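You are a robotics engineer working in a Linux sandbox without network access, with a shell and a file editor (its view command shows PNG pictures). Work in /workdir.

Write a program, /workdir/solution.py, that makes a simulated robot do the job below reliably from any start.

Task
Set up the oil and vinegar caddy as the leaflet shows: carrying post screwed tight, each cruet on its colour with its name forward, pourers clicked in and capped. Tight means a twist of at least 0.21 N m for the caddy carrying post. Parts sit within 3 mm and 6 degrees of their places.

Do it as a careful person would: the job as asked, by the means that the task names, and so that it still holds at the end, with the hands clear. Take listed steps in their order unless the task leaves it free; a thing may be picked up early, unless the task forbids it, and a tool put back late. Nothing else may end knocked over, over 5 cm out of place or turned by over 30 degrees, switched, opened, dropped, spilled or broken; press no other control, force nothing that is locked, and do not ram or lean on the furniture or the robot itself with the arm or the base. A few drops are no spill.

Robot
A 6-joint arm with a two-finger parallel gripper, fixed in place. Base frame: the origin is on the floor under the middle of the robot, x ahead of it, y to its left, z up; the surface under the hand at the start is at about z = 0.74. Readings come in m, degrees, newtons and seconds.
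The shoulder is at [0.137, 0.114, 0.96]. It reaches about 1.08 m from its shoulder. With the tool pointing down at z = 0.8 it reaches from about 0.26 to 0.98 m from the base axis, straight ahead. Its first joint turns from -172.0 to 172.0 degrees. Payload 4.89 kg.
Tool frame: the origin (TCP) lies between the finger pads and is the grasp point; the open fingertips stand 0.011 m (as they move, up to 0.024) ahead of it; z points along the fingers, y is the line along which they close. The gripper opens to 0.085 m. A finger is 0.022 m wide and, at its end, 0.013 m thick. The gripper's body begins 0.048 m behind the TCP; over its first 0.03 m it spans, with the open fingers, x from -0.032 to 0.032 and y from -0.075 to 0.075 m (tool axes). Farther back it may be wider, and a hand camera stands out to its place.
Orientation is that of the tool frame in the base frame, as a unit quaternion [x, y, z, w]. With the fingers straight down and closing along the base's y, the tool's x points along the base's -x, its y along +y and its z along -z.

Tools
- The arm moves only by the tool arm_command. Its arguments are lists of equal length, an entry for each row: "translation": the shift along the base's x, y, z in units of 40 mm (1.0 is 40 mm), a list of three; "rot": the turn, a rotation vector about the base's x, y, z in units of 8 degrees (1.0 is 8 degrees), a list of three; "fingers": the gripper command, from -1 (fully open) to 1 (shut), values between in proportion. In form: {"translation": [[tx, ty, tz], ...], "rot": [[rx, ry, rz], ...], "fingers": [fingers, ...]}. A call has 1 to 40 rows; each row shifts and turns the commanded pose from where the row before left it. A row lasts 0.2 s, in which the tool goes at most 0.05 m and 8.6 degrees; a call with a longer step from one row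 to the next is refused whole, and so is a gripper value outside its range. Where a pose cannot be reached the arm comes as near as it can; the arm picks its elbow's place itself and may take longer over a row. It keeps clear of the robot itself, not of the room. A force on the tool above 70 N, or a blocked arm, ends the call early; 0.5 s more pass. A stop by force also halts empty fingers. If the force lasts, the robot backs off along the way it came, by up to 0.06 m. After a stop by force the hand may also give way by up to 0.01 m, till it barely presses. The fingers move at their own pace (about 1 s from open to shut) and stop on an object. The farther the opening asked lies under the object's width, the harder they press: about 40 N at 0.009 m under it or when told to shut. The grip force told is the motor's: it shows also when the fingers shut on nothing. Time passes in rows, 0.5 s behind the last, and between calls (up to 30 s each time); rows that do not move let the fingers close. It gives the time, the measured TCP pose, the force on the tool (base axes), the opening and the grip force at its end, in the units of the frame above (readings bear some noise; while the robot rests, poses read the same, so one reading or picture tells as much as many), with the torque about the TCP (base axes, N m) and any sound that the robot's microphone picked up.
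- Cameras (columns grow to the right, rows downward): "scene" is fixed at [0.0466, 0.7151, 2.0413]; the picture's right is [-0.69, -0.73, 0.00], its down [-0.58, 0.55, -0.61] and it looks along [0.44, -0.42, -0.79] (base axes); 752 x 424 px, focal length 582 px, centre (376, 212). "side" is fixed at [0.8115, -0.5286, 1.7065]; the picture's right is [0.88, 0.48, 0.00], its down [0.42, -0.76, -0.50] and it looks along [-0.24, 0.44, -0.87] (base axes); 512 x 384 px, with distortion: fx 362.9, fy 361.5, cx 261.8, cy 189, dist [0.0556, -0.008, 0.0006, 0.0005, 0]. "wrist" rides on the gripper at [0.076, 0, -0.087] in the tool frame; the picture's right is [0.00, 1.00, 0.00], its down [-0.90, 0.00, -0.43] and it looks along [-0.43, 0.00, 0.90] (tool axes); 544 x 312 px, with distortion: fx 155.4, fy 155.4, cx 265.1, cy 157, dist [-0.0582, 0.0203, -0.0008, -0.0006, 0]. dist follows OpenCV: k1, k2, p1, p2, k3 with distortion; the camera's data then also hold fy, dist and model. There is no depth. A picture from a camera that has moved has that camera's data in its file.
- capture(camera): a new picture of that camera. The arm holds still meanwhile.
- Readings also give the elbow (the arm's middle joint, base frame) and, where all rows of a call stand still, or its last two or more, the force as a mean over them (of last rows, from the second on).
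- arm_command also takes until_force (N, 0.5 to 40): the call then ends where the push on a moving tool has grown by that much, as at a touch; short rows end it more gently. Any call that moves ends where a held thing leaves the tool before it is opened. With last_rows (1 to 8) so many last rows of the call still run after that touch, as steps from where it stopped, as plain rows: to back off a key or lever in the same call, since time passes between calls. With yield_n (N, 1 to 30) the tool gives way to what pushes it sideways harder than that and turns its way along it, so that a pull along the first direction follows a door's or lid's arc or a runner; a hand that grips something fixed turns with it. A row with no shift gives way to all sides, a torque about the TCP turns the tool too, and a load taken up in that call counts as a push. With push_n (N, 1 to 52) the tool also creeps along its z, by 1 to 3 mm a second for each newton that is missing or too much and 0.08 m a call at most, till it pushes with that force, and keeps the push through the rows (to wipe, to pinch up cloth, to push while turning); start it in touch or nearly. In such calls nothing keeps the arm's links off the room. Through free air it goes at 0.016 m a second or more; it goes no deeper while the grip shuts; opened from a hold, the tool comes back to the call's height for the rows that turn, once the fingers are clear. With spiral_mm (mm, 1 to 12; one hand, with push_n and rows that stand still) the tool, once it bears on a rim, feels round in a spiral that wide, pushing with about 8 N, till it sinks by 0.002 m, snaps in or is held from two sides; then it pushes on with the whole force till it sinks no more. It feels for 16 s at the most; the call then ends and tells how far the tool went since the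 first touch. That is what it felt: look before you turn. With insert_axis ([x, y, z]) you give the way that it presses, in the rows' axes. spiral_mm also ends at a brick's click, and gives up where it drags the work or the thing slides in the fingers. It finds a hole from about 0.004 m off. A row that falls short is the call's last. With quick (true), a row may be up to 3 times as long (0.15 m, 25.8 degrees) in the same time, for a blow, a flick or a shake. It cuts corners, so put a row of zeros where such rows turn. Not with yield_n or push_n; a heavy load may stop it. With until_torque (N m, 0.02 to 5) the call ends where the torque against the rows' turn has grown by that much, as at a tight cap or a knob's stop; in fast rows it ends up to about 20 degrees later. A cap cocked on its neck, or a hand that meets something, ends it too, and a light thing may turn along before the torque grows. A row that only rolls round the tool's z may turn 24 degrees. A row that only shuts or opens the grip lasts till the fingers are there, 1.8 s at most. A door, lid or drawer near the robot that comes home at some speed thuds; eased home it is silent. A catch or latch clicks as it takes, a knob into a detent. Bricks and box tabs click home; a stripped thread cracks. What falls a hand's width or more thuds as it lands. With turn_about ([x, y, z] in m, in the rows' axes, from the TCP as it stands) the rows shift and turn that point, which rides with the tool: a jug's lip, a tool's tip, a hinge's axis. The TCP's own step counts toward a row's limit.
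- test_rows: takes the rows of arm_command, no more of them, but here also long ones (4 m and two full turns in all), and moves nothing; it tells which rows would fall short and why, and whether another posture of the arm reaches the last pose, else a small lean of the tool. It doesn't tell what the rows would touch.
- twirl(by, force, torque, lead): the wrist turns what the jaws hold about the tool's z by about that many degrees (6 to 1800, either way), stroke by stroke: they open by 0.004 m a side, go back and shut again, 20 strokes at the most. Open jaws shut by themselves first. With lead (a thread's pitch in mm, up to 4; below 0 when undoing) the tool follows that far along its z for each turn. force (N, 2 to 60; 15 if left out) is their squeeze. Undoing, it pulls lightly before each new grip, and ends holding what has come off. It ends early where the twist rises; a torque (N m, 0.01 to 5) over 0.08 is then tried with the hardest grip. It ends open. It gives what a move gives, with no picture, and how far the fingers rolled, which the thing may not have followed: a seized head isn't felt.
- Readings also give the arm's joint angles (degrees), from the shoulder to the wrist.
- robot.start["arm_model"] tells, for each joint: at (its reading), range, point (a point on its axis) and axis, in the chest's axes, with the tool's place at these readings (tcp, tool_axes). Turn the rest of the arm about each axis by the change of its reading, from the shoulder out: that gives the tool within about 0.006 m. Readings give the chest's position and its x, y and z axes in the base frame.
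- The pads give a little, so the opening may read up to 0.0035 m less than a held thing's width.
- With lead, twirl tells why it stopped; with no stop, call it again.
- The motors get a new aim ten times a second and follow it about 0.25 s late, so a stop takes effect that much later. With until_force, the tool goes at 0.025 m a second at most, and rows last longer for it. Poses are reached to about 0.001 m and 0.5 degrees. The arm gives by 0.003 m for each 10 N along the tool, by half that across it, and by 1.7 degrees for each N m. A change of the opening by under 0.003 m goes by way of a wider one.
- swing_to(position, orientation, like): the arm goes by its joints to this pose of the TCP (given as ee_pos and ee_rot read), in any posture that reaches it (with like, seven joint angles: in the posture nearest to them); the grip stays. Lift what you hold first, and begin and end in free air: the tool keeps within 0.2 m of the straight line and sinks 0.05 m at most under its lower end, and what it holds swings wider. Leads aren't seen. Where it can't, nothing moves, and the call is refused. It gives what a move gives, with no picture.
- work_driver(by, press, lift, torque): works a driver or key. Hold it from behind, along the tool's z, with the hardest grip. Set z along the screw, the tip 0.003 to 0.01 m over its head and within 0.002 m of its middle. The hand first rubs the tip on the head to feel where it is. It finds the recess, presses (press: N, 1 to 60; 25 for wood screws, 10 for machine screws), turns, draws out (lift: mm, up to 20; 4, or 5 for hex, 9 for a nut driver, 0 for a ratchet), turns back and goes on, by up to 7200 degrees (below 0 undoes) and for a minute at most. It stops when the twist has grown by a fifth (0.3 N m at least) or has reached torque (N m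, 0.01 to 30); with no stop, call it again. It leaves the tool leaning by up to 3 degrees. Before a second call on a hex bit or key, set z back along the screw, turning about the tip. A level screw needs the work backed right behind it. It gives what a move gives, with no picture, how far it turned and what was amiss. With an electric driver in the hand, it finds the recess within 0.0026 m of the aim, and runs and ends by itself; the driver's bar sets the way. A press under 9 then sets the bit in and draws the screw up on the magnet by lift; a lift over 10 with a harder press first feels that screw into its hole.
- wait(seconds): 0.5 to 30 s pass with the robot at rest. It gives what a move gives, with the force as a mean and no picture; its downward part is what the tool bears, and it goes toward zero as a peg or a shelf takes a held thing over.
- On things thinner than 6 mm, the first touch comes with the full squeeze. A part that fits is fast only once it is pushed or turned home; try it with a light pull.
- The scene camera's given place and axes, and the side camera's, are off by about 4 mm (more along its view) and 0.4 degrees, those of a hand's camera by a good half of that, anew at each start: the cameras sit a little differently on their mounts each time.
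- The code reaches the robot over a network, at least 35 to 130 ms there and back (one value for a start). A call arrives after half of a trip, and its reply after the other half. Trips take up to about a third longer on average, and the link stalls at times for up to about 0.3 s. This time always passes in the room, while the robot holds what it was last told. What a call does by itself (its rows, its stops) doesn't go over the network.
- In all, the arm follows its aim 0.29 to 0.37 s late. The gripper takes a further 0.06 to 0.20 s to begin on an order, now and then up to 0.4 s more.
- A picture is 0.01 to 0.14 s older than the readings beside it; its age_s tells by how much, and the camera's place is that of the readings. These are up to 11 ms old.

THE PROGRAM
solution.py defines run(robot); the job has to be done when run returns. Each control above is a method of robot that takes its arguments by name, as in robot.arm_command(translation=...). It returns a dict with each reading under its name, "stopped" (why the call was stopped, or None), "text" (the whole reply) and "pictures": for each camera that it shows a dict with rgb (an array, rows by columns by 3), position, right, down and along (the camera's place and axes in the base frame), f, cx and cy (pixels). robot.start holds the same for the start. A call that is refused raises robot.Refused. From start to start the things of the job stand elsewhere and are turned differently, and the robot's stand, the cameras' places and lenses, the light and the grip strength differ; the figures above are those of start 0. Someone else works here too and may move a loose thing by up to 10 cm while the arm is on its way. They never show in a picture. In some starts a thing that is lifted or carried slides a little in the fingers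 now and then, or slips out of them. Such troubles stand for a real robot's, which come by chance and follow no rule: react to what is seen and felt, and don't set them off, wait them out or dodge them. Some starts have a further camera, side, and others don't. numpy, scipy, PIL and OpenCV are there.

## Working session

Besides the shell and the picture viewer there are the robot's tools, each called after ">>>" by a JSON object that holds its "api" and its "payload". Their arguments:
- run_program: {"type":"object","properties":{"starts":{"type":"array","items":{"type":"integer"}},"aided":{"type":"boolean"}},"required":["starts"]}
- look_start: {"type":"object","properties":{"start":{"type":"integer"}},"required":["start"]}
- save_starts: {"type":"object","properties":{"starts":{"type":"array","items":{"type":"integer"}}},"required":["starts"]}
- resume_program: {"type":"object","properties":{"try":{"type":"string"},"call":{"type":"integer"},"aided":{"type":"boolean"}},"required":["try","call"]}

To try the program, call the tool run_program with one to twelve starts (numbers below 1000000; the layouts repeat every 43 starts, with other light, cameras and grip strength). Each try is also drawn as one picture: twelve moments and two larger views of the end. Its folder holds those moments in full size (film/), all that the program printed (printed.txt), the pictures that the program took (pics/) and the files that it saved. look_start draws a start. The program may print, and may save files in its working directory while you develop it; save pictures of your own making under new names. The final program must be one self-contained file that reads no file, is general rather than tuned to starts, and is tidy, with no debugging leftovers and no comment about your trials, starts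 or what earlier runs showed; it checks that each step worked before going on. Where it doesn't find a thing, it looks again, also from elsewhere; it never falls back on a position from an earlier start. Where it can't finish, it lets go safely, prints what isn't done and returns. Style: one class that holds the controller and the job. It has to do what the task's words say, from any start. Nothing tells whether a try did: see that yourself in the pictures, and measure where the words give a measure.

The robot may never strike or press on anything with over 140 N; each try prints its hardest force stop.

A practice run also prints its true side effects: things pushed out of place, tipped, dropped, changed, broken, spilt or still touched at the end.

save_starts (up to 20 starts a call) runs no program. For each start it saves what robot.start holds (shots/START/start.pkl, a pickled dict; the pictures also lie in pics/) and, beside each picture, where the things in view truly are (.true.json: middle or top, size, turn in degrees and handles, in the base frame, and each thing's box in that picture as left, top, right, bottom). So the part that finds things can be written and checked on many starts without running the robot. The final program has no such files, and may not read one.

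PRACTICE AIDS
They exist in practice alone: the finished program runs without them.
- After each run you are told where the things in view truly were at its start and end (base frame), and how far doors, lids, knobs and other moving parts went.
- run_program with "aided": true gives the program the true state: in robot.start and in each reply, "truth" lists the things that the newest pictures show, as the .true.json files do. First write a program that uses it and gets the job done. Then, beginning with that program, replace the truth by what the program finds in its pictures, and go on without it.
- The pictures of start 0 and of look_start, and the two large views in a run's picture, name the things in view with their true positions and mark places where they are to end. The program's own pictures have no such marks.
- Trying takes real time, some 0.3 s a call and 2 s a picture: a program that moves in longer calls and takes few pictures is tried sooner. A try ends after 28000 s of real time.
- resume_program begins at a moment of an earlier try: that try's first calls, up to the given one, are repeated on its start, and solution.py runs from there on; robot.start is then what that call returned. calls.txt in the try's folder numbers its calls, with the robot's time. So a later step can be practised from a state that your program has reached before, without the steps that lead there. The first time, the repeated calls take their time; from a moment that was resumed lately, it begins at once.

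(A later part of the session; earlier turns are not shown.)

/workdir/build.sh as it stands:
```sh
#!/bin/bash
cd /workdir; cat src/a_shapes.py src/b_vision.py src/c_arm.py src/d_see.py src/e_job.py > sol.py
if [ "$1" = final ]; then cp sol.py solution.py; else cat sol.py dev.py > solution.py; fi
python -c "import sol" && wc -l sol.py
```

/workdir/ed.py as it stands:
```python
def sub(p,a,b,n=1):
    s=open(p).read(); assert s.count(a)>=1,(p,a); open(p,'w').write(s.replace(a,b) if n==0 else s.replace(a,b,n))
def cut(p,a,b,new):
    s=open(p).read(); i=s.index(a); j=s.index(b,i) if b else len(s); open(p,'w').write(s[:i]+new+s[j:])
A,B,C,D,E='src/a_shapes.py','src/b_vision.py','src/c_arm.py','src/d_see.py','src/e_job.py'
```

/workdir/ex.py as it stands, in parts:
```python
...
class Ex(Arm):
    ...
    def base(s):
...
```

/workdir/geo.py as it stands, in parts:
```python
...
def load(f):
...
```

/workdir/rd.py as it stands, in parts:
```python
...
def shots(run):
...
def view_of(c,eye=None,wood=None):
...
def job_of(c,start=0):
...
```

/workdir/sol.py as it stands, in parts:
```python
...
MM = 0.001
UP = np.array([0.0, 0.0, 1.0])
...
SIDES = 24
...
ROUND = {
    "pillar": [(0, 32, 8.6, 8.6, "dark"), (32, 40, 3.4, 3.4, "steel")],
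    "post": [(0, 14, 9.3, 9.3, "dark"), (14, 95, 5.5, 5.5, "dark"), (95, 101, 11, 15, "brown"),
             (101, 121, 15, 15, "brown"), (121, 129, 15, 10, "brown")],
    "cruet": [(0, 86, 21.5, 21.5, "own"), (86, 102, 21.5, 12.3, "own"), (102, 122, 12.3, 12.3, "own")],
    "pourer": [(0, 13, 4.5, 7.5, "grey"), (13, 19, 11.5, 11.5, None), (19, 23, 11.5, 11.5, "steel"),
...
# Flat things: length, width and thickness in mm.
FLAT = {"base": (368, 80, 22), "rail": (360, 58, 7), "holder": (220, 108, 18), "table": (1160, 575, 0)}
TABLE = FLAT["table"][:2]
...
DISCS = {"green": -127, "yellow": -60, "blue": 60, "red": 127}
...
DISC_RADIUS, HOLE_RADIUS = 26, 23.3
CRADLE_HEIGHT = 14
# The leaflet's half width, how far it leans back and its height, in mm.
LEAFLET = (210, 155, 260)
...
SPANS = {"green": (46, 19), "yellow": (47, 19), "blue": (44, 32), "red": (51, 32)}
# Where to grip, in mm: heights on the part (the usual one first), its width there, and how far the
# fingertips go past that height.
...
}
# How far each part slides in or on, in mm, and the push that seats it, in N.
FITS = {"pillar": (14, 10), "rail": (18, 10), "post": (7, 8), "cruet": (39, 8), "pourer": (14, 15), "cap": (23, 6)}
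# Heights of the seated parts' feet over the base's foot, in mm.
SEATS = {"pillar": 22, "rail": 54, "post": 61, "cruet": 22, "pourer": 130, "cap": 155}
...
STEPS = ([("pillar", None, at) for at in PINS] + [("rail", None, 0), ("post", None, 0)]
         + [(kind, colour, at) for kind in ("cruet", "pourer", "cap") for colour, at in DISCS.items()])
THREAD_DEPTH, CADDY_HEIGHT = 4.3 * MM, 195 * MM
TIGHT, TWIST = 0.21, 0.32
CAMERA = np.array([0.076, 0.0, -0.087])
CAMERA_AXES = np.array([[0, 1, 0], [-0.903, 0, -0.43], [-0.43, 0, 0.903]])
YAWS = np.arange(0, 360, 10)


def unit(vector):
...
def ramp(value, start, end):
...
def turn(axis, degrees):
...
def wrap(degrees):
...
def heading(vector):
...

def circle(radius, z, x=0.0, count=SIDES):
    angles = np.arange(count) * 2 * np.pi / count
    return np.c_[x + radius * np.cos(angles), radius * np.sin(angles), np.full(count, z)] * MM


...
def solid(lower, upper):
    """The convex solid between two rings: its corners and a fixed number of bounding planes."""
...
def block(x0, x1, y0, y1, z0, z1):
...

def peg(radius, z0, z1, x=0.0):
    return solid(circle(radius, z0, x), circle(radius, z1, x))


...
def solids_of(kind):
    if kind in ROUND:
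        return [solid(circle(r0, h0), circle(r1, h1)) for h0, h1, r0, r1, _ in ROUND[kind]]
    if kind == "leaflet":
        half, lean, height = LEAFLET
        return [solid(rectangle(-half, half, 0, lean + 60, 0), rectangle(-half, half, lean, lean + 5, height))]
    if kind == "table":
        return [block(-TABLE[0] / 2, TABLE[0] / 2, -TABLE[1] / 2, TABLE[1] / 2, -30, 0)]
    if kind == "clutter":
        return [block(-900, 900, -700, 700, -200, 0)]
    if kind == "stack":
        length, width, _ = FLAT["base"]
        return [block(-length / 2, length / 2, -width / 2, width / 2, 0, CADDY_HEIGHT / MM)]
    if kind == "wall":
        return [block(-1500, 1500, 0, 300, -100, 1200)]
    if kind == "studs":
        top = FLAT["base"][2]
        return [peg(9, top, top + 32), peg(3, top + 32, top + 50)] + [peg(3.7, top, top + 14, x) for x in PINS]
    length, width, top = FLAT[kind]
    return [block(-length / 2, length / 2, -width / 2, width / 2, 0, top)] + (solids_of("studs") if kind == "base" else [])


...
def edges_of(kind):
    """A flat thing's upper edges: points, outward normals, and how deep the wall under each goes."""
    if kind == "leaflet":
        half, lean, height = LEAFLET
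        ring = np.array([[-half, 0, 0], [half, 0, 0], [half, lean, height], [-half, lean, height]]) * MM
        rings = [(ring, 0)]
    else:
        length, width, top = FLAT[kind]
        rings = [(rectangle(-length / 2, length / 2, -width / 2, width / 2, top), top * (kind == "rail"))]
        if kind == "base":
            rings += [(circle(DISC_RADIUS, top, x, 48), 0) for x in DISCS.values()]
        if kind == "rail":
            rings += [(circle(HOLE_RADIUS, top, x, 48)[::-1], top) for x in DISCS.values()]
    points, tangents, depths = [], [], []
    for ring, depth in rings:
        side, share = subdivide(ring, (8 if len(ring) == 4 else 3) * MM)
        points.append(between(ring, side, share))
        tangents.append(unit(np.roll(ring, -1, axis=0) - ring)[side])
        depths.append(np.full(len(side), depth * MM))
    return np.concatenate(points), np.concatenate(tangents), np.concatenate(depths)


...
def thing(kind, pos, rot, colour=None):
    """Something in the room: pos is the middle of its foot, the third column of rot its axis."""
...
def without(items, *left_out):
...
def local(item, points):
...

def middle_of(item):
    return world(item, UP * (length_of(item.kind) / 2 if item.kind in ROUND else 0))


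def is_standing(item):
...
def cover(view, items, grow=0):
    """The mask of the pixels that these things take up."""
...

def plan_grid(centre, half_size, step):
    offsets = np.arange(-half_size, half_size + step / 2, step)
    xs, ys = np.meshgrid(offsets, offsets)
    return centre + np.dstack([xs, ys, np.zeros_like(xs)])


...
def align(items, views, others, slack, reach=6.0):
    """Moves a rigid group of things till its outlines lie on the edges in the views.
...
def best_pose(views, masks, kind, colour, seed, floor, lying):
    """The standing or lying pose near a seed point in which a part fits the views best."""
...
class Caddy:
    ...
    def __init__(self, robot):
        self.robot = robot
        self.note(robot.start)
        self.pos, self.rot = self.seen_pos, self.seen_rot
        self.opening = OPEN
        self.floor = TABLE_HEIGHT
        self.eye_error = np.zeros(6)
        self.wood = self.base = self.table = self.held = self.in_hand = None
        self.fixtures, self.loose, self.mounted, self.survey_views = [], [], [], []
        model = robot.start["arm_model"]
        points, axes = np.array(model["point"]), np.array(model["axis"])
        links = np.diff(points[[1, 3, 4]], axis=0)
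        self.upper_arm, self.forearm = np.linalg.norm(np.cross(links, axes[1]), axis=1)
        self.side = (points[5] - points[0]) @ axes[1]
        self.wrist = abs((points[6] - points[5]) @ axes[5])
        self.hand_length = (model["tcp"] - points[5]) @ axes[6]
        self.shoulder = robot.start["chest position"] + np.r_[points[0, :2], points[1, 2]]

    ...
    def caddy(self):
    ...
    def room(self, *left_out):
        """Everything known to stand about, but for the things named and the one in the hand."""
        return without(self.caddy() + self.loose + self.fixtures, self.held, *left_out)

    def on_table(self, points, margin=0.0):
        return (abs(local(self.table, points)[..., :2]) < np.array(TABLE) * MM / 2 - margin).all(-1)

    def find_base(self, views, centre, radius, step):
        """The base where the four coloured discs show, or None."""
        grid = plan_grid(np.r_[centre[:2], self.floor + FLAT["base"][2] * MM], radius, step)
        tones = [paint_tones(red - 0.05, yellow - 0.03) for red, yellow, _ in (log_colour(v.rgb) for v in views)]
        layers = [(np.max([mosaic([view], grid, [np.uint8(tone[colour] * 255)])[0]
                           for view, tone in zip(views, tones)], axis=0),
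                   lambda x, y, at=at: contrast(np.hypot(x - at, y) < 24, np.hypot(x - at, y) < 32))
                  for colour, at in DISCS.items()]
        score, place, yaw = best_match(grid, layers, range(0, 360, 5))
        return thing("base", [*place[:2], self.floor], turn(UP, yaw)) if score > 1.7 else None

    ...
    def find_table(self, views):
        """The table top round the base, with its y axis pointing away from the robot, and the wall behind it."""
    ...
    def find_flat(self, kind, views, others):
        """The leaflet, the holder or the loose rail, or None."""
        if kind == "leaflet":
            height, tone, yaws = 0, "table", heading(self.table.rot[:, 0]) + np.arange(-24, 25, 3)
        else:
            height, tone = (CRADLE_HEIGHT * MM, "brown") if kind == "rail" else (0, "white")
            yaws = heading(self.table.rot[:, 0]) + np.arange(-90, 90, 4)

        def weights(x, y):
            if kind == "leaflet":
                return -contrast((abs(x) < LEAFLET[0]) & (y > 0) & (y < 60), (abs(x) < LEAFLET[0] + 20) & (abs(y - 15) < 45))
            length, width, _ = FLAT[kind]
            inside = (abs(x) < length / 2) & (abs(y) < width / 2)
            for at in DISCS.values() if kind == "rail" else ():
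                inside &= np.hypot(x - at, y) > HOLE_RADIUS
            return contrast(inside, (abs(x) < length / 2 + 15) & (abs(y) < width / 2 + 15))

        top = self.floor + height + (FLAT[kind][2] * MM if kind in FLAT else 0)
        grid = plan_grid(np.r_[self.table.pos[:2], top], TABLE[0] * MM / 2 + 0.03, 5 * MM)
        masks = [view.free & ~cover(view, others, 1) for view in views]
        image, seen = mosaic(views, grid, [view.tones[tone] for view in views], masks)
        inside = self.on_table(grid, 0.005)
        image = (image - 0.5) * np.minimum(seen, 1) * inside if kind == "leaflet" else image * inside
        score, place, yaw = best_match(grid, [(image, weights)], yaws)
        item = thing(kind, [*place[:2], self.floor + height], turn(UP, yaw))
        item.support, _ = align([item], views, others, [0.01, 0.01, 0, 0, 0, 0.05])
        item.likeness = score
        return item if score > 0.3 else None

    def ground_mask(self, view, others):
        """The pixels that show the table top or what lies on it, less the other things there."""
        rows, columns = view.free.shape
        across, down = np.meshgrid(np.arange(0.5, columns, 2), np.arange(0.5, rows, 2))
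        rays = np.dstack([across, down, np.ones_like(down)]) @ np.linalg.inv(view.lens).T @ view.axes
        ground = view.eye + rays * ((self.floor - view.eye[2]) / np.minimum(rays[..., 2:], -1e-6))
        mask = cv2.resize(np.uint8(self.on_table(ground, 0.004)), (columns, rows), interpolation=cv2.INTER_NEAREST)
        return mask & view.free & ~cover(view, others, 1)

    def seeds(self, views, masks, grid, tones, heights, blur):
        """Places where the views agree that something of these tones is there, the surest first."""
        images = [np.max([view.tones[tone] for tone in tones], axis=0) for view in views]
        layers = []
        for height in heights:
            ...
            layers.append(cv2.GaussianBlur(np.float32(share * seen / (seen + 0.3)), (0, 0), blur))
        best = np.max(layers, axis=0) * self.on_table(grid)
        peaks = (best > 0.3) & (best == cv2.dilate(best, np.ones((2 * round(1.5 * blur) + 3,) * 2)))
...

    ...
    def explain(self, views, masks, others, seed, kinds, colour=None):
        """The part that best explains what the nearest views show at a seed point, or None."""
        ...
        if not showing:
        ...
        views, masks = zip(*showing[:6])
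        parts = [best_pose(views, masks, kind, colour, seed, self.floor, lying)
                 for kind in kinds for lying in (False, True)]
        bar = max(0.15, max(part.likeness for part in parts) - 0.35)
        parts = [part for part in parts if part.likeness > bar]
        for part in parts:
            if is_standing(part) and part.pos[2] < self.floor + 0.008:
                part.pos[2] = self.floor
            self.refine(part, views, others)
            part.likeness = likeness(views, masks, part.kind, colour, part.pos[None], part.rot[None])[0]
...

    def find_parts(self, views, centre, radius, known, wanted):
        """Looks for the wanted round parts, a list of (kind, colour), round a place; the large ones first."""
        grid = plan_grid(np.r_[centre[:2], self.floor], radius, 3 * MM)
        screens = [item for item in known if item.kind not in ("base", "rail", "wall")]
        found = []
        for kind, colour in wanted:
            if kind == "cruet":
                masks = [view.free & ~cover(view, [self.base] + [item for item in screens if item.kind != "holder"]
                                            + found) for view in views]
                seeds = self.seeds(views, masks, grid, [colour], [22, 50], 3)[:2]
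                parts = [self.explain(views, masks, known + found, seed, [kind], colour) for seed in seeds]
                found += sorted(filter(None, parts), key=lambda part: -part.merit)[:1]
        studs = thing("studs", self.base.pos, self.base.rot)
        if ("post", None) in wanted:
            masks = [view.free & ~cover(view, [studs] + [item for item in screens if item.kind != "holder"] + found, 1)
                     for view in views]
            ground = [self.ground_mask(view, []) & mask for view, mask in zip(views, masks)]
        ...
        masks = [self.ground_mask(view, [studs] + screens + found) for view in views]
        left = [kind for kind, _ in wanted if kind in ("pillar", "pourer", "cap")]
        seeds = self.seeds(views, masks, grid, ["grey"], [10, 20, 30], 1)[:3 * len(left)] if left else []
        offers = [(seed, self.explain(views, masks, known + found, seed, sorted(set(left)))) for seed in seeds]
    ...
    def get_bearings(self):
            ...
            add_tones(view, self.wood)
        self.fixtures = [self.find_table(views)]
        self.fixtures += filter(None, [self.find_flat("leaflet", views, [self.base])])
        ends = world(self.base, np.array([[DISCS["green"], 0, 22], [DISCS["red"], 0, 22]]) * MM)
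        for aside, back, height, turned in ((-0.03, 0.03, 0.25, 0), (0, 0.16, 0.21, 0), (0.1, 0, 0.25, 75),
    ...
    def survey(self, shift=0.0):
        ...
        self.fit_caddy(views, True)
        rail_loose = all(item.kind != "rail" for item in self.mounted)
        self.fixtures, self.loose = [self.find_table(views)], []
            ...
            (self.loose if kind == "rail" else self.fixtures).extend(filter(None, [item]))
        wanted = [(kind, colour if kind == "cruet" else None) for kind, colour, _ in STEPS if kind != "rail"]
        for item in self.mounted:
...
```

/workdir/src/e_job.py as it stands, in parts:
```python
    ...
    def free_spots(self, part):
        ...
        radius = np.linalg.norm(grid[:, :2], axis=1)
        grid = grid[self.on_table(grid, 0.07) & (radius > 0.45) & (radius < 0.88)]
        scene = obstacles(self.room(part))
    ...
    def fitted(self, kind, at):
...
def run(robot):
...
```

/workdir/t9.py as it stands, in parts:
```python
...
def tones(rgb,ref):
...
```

View /workdir/v/a.png

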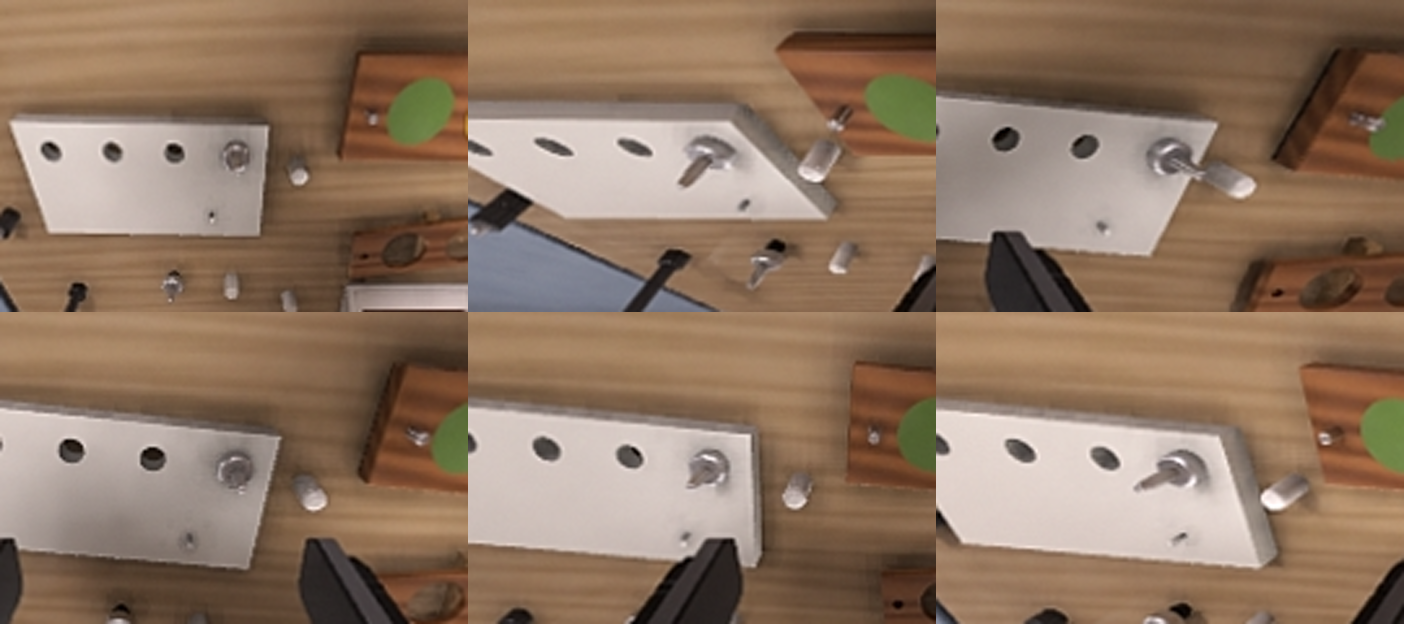

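```bash
cd /workdir && cp -r src src_018 && python - <<'E'
from ed import *
# ---- shapes
sub(A,'''CRADLE_HEIGHT = 14
''','''# The holder's holes and its pin, and the height of the cradle on which the rail comes, in mm.
HOLDER_HOLES, HOLDER_PIN = [(x, -30) for x in (-82.5, -27.5, 27.5, 82.5)], (-60, 29)
CRADLE_HEIGHT = 14
''')
sub(A,'"holder": (220, 108, 18), "table": (1160, 575, 0)}','"holder": (220, 106, 18), "table": (1160, 575, 0)}')
cut(A,'# Where to grip, in mm','# How far each part slides','''# Where to grip, in mm: the height on a standing and on a lying part, its width there, and how far the
# fingertips go past that height.
GRIPS = {
    "pillar": (22, 22, 17.5, 10),
    "post": (111, 111, 30, 10),
    "cruet": (112, 112, 24.5, 9),
    "pourer": (20.5, 24, 23.5, 3.5),
    "cap": (16, 19, 16.5, 8),
    "rail": (3.5, 3.5, 58, 7),
}
''')
sub(A,'''# Heights of the seated parts' feet''','''# How much higher than its seat a part is set in, before it is screwed or pressed home, in mm.
PROUD = {"post": 4.3, "pourer": 3}
# Heights of the seated parts' feet''')
sub(A,'THREAD_DEPTH, CADDY_HEIGHT = 4.3 * MM, 195 * MM\nTIGHT, TWIST = 0.21, 0.32','CADDY_HEIGHT = 195 * MM\n# The twist that the post has to take, in N m: well over the 0.21 asked for.\nTWIST = 0.32')
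sub(A,'YAWS = np.arange(0, 360, 10)','YAWS = np.arange(0, 360, 10)\nSLANTS = (0, -12, 12, -22, 22, -32, 32, -42, 42)\nTRIES = 6')
sub(A,'''def circle(radius, z, x=0.0, count=SIDES):''','''def circle(radius, z, x=0.0, y=0.0, count=SIDES):''')
sub(A,'np.c_[x + radius * np.cos(angles), radius * np.sin(angles)','np.c_[x + radius * np.cos(angles), y + radius * np.sin(angles)')
sub(A,'''def peg(radius, z0, z1, x=0.0):
    return solid(circle(radius, z0, x), circle(radius, z1, x))''','''def peg(radius, z0, z1, x=0.0, y=0.0):
    return solid(circle(radius, z0, x, y), circle(radius, z1, x, y))''')
sub(A,'''    length, width, top = FLAT[kind]
    return [block(-length / 2, length / 2, -width / 2, width / 2, 0, top)] + (solids_of("studs") if kind == "base" else [])
''','''    if kind == "cradle":
        return [block(-100, 100, -8, 8, 0, CRADLE_HEIGHT)] + [block(x - 8, x + 8, -36, 36, 0, CRADLE_HEIGHT + 3)
                                                             for x in (-100, 100)]
    length, width, top = FLAT[kind]
    extras = {"base": solids_of("studs"), "holder": [peg(3.5, top, top + 12, *HOLDER_PIN)]}
    return [block(-length / 2, length / 2, -width / 2, width / 2, 0, top)] + extras.get(kind, [])
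''')
sub(A,'circle(DISC_RADIUS, top, x, 48)','circle(DISC_RADIUS, top, x, count=48)')
sub(A,'''circle(HOLE_RADIUS, top, x, 48)[::-1], top) for x in DISCS.values()]
''','''circle(HOLE_RADIUS, top, x, count=48)[::-1], top) for x in DISCS.values()]
        if kind == "holder":
            rings += [(circle(8.5, top, *hole), 0) for hole in HOLDER_HOLES]
''')
sub(A,'''def middle_of(item):''','''def covers(item, points, margin=0.0):
    """Which points lie over a flat thing, by a margin."""
    return (abs(local(item, points)[..., :2]) < np.array(FLAT[item.kind][:2]) * MM / 2 - margin).all(-1)


def middle_of(item):''')
# ---- vision
sub(B,'''def plan_grid(''','''def discount_white(view, holder):
    """Over the white holder, only what is darker than it counts as a pale part."""
    light = cv2.cvtColor(view.rgb, cv2.COLOR_RGB2GRAY)
    darker = ramp(light / (cv2.medianBlur(light, 41) + 1.0), 0.95, 0.85)
    limit = np.uint8(255 * np.maximum(darker, 1 - cover(view, [holder], 1)))
    for tone in ("steel", "grey", "white"):
        view.tones[tone] = np.minimum(view.tones[tone], limit)


def plan_grid(''')
# ---- seeing
cut(D,'    def on_table(','    def find_base(','''    def ground_under(self, point, kind):
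        """The height at which a part stands at a point: on the table, the base or the holder, or in its holes."""
        for item in self.room():
            if item.kind in ("base", "holder") and covers(item, point, 0.002):
                hole = np.linalg.norm(local(item, point)[:2] / MM - HOLDER_HOLES, axis=1).min()
                sunk = (item.kind, kind) == ("holder", "pourer") and hole < 14
                return self.floor + (FLAT[item.kind][2] - sunk * FITS["pourer"][0]) * MM
        return self.floor

''')
sub(D,'self.on_table(grid, 0.005)','covers(self.table, grid, 0.005)')
sub(D,'self.on_table(ground, 0.004)','covers(self.table, ground, 0.004)')
sub(D,'self.on_table(grid)','covers(self.table, grid)')
sub(E,'self.on_table(grid, 0.07)','covers(self.table, grid, 0.07)')
cut(D,'''        item = thing(kind, [*place[:2], self.floor + height], turn(UP, yaw))''','    def ground_mask(','''        poses = {"leaflet": [(0, 0)], "holder": [(0, 0), (0, 180)], "rail": [(CRADLE_HEIGHT, 0), (0, 0)]}[kind]
        items = [thing(kind, [*place[:2], self.floor + lift * MM], turn(UP, yaw + half)) for lift, half in poses]
        for item in items:
            item.support, _ = align([item], views, others, [0.01, 0.01, 0, 0, 0, 0.05])
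            item.likeness = score
        return max(items, key=lambda item: item.support) if score > 0.3 else None

    def find_flats(self, views):
        """Notes afresh where the table, the wall, the loose rail, the leaflet and the holder are."""
        self.fixtures, self.loose = [self.find_table(views)], []
        for kind in ("leaflet", "holder") if self.fitted("rail", 0) else ("rail", "leaflet", "holder"):
            item = self.find_flat(kind, views, self.room(self.fixtures[0], *self.cradles))
            (self.loose if kind == "rail" else self.fixtures).extend(filter(None, [item]))

''')
sub(D,'return without(self.caddy() + self.loose + self.fixtures, self.held, *left_out)','return without(self.caddy() + self.loose + self.fixtures + self.cradles, self.held, *left_out)')
sub(C,'self.fixtures, self.loose, self.mounted, self.survey_views = [], [], [], []','self.fixtures, self.cradles, self.loose, self.mounted, self.survey_views = [], [], [], [], []')
sub(D,'''    def seeds(self,''','''    def masks_for(self, kind, views, others):
        """For each view, the pixels that may show a loose part of this kind among these other things."""
        for view, holder in product(views, [item for item in others if item.kind == "holder"]):
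            discount_white(view, holder)
        screens = [item for item in others if item.kind in ROUND or item.kind == "leaflet"]
        if kind == "cruet":
            return [view.free & ~cover(view, screens + [self.base]) for view in views]
        screens.append(thing("studs", self.base.pos, self.base.rot))
        if kind == "post":
            return [view.free & ~cover(view, screens, 1) for view in views]
        return [self.ground_mask(view, screens) for view in views]

    def seeds(self,''')
sub(D,'''        parts = [best_pose(views, masks, kind, colour, seed, self.floor, lying)
                 for kind in kinds for lying in (False, True)]
''','''        parts = [best_pose(views, masks, kind, colour, seed, self.floor, True) for kind in kinds]
        parts += [best_pose(views, masks, kind, colour, seed, ground, False)
                  for kind in kinds for ground in {self.floor, self.ground_under(seed, kind)}]
''')
sub(D,'''            if is_standing(part) and part.pos[2] < self.floor + 0.008:
                part.pos[2] = self.floor
''','''            ground = self.ground_under(part.pos, part.kind)
            if is_standing(part) and part.pos[2] < ground + 0.008:
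                part.pos[2] = ground
''')
cut(D,'''        screens = [item for item in known if item.kind not in ("base", "rail", "wall")]
        found = []''','''        left = [kind for kind, _ in wanted''','''        found = []
        for kind, colour in sorted(item for item in wanted if item[0] in ("cruet", "post")):
            masks = self.masks_for(kind, views, known + found)
            if kind == "cruet":
                seeds = self.seeds(views, masks, grid, [colour], [22, 50], 3)[:2]
            else:
                ground = self.masks_for("pillar", views, known + found)
                seeds = self.seeds(views, ground, grid, ["dark"], [8, 16, 24, 32, 44], 1)[:10]
            parts = [self.explain(views, masks, known + found, seed, [kind], colour) for seed in seeds]
            found += sorted(filter(None, parts), key=lambda part: -part.merit)[:1]
        masks = self.masks_for("pillar", views, known + found)
''')
sub(D,'[:3 * len(left)] if left else []','[:3 * len(left) + 6] if left else []')
sub(D,'''        self.fixtures = [self.find_table(views)]
        self.fixtures += filter(None, [self.find_flat("leaflet", views, [self.base])])
''','''        self.find_flats(views)
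''')
cut(D,'''        rail_loose = all(''','''        wanted = [(kind, colour if''','''        self.find_flats(views)
        self.cradles = self.cradles or [thing("cradle", rail.pos - CRADLE_HEIGHT * MM * UP, rail.rot)
                                        for rail in self.loose if rail.pos[2] > self.floor + 0.007]
''')
E
cat > t21.py <<'E'
# offline survey on logged runs
import sys,time
from rd import *
def truth_start(s):
    import json,glob
    T={}
    for f in glob.glob(f'shots/{s}/pics/*.true.json'):
        for t in json.load(open(f)): T[(t['name'],tuple(t['centre']))]=t
    return list(T.values())
def offline(run,show=True):
    s=int(run.split('start')[1]); S=[]
    for c in shots(run):
        if 'survey' in c['who']: S.append(c)
        elif S: break
    j=job_of(S[-1],s%43 if s%43<32 else 0); V=[view_of(c) for c in S]; j.cradles=[]; j.mounted=[]
    t0=time.time()
    j.find_flats(V)
    j.cradles=[thing("cradle", r.pos - CRADLE_HEIGHT * MM * UP, r.rot) for r in j.loose if r.pos[2]>j.floor+.007]
    wanted=[(k,c if k=='cruet' else None) for k,c,_ in STEPS if k!='rail']
    j.loose+=j.find_parts(V,j.table.pos,TABLE[0]*MM/2+.02,j.room(),wanted)
    T=[t for c in S for t in c['truth'] or []]
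    print(run,len(j.loose),f'{time.time()-t0:.0f}s',[(i.kind,np.round(local(j.table,i.pos)[:2]*1e3).tolist(),round(wrap(heading(i.rot[:,0])-heading(j.table.rot[:,0]))),round(i.support,2)) for i in j.fixtures[1:]])
    for p in j.loose:
        m=middle_of(p)+(p.kind=='rail')*.0035*UP
        Tk=[t for t in T if t['name'].split()[-1]==p.kind]
        t=min(Tk,key=lambda t:np.linalg.norm(t['centre']-m)); e=(m-t['centre'])*1e3
        if np.linalg.norm(e)>2.5 or not is_standing(p) or p.pos[2]>j.floor+.001 or p.likeness+p.support<1.15: print('   ',p.kind,p.colour,m*1e3,f't{np.degrees(np.arccos(min(1,p.rot[2,2]))):.0f} L{p.likeness:.2f} S{p.support:.2f}',e,t['tilt'])
    return j,V
if __name__=='__main__':
    for r in sys.argv[1:]: offline(r)
E
./build.sh && (python t21.py 018_start25 018_start16 018_start0 > /tmp/o1 2>&1 & python t21.py 018_start1 018_start2 018_start4 017_start3 > /tmp/o2 2>&1; wait; cat /tmp/o1 /tmp/o2)
```

```text
1572 sol.py
018_start25 16 24s [('leaflet', [-50.0, 80.0], -5, np.float64(0.42)), ('holder', [368.0, -92.0], -6, np.float64(0.69))]
    rail None [752.24 156.23 757.43] t0 L0.52 S0.74 [1.24 0.23 0.43] 0
    pourer None [ 640.84 -141.02  767.93] t0 L0.49 S0.62 [ 0.84  0.98 -0.07] 0
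    pourer None [ 490.76 -121.81  763.93] t0 L0.56 S0.51 [-149.24   20.19   -4.07] 0
018_start16 16 28s [('leaflet', [-50.0, 92.0], -2, np.float64(0.46)), ('holder', [340.0, -71.0], 0, np.float64(0.76))]
    rail None [887.39 140.19 757.42] t0 L0.61 S0.71 [1.39 0.19 0.42] 0
    cruet blue [766.67 552.87 800.92] t0 L0.24 S0.88 [ 0.67  0.87 -0.08] 0
    pourer None [ 739.   -221.09  763.92] t0 L0.63 S0.74 [ 14.   -55.09  11.92] 90
    pourer None [ 729.43 -166.13  751.91] t85 L0.73 S0.58 [ 4.43 -0.13 -0.09] 90
018_start0 16 27s [('leaflet', [6.0, 90.0], -1, np.float64(0.61)), ('holder', [340.0, -73.0], 0, np.float64(0.66))]
    rail None [734.05 207.76 757.38] t0 L0.55 S0.66 [0.05 0.76 0.38] 0
    pourer None [765.92  -6.43 763.88] t0 L0.71 S0.70 [-116.08  225.57   -0.12] 0
018_start1 16 25s [('leaflet', [9.0, 74.0], 7, np.float64(0.47)), ('holder', [340.0, -73.0], 0, np.float64(0.7))]
    rail None [835.83  90.92 757.34] t0 L0.63 S0.70 [-0.17  0.92  0.34] 0
    pourer None [ 907.1  -293.58  763.84] t0 L0.77 S0.75 [-62.9  -99.58  -0.16] 0
018_start2 16 29s [('leaflet', [11.0, 76.0], -3, np.float64(0.53)), ('holder', [340.0, -73.0], 0, np.float64(0.75))]
    rail None [ 556.91 -436.16  757.12] t0 L0.56 S0.78 [ 0.91 -0.16  0.12] 0
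    post None [ 557.02 -433.15  766.31] t90 L0.66 S0.81 [ 1.02 -0.15 -0.69] 90
    pourer None [ 354.53 -531.27  763.62] t0 L0.62 S0.71 [-39.47 -38.27  -0.38] 0
018_start4 16 27s [('leaflet', [19.0, 101.0], 0, np.float64(0.6)), ('holder', [340.0, -59.0], -6, np.float64(0.69))]
    rail None [661.31  69.79 757.2 ] t0 L0.62 S0.72 [-0.69 -0.21  0.2 ] 0
    post None [ 747.91 -438.19  752.74] t87 L0.63 S0.81 [-1.09 -0.19 -0.26] 87
    pourer None [ 759.59 -190.56  763.7 ] t0 L0.80 S0.76 [  10.59 -207.56   -0.3 ] 0
017_start3 16 24s [('leaflet', [-7.0, 76.0], 4, np.float64(0.52)), ('holder', [340.0, -73.0], 0, np.float64(0.73))]
    rail None [756.9  10.  757.2] t0 L0.62 S0.76 [-0.1  0.   0.2] 0
    pourer None [ 557.81 -101.71  763.7 ] t0 L0.55 S0.60 [-71.19 171.29  -0.3 ] 0
```

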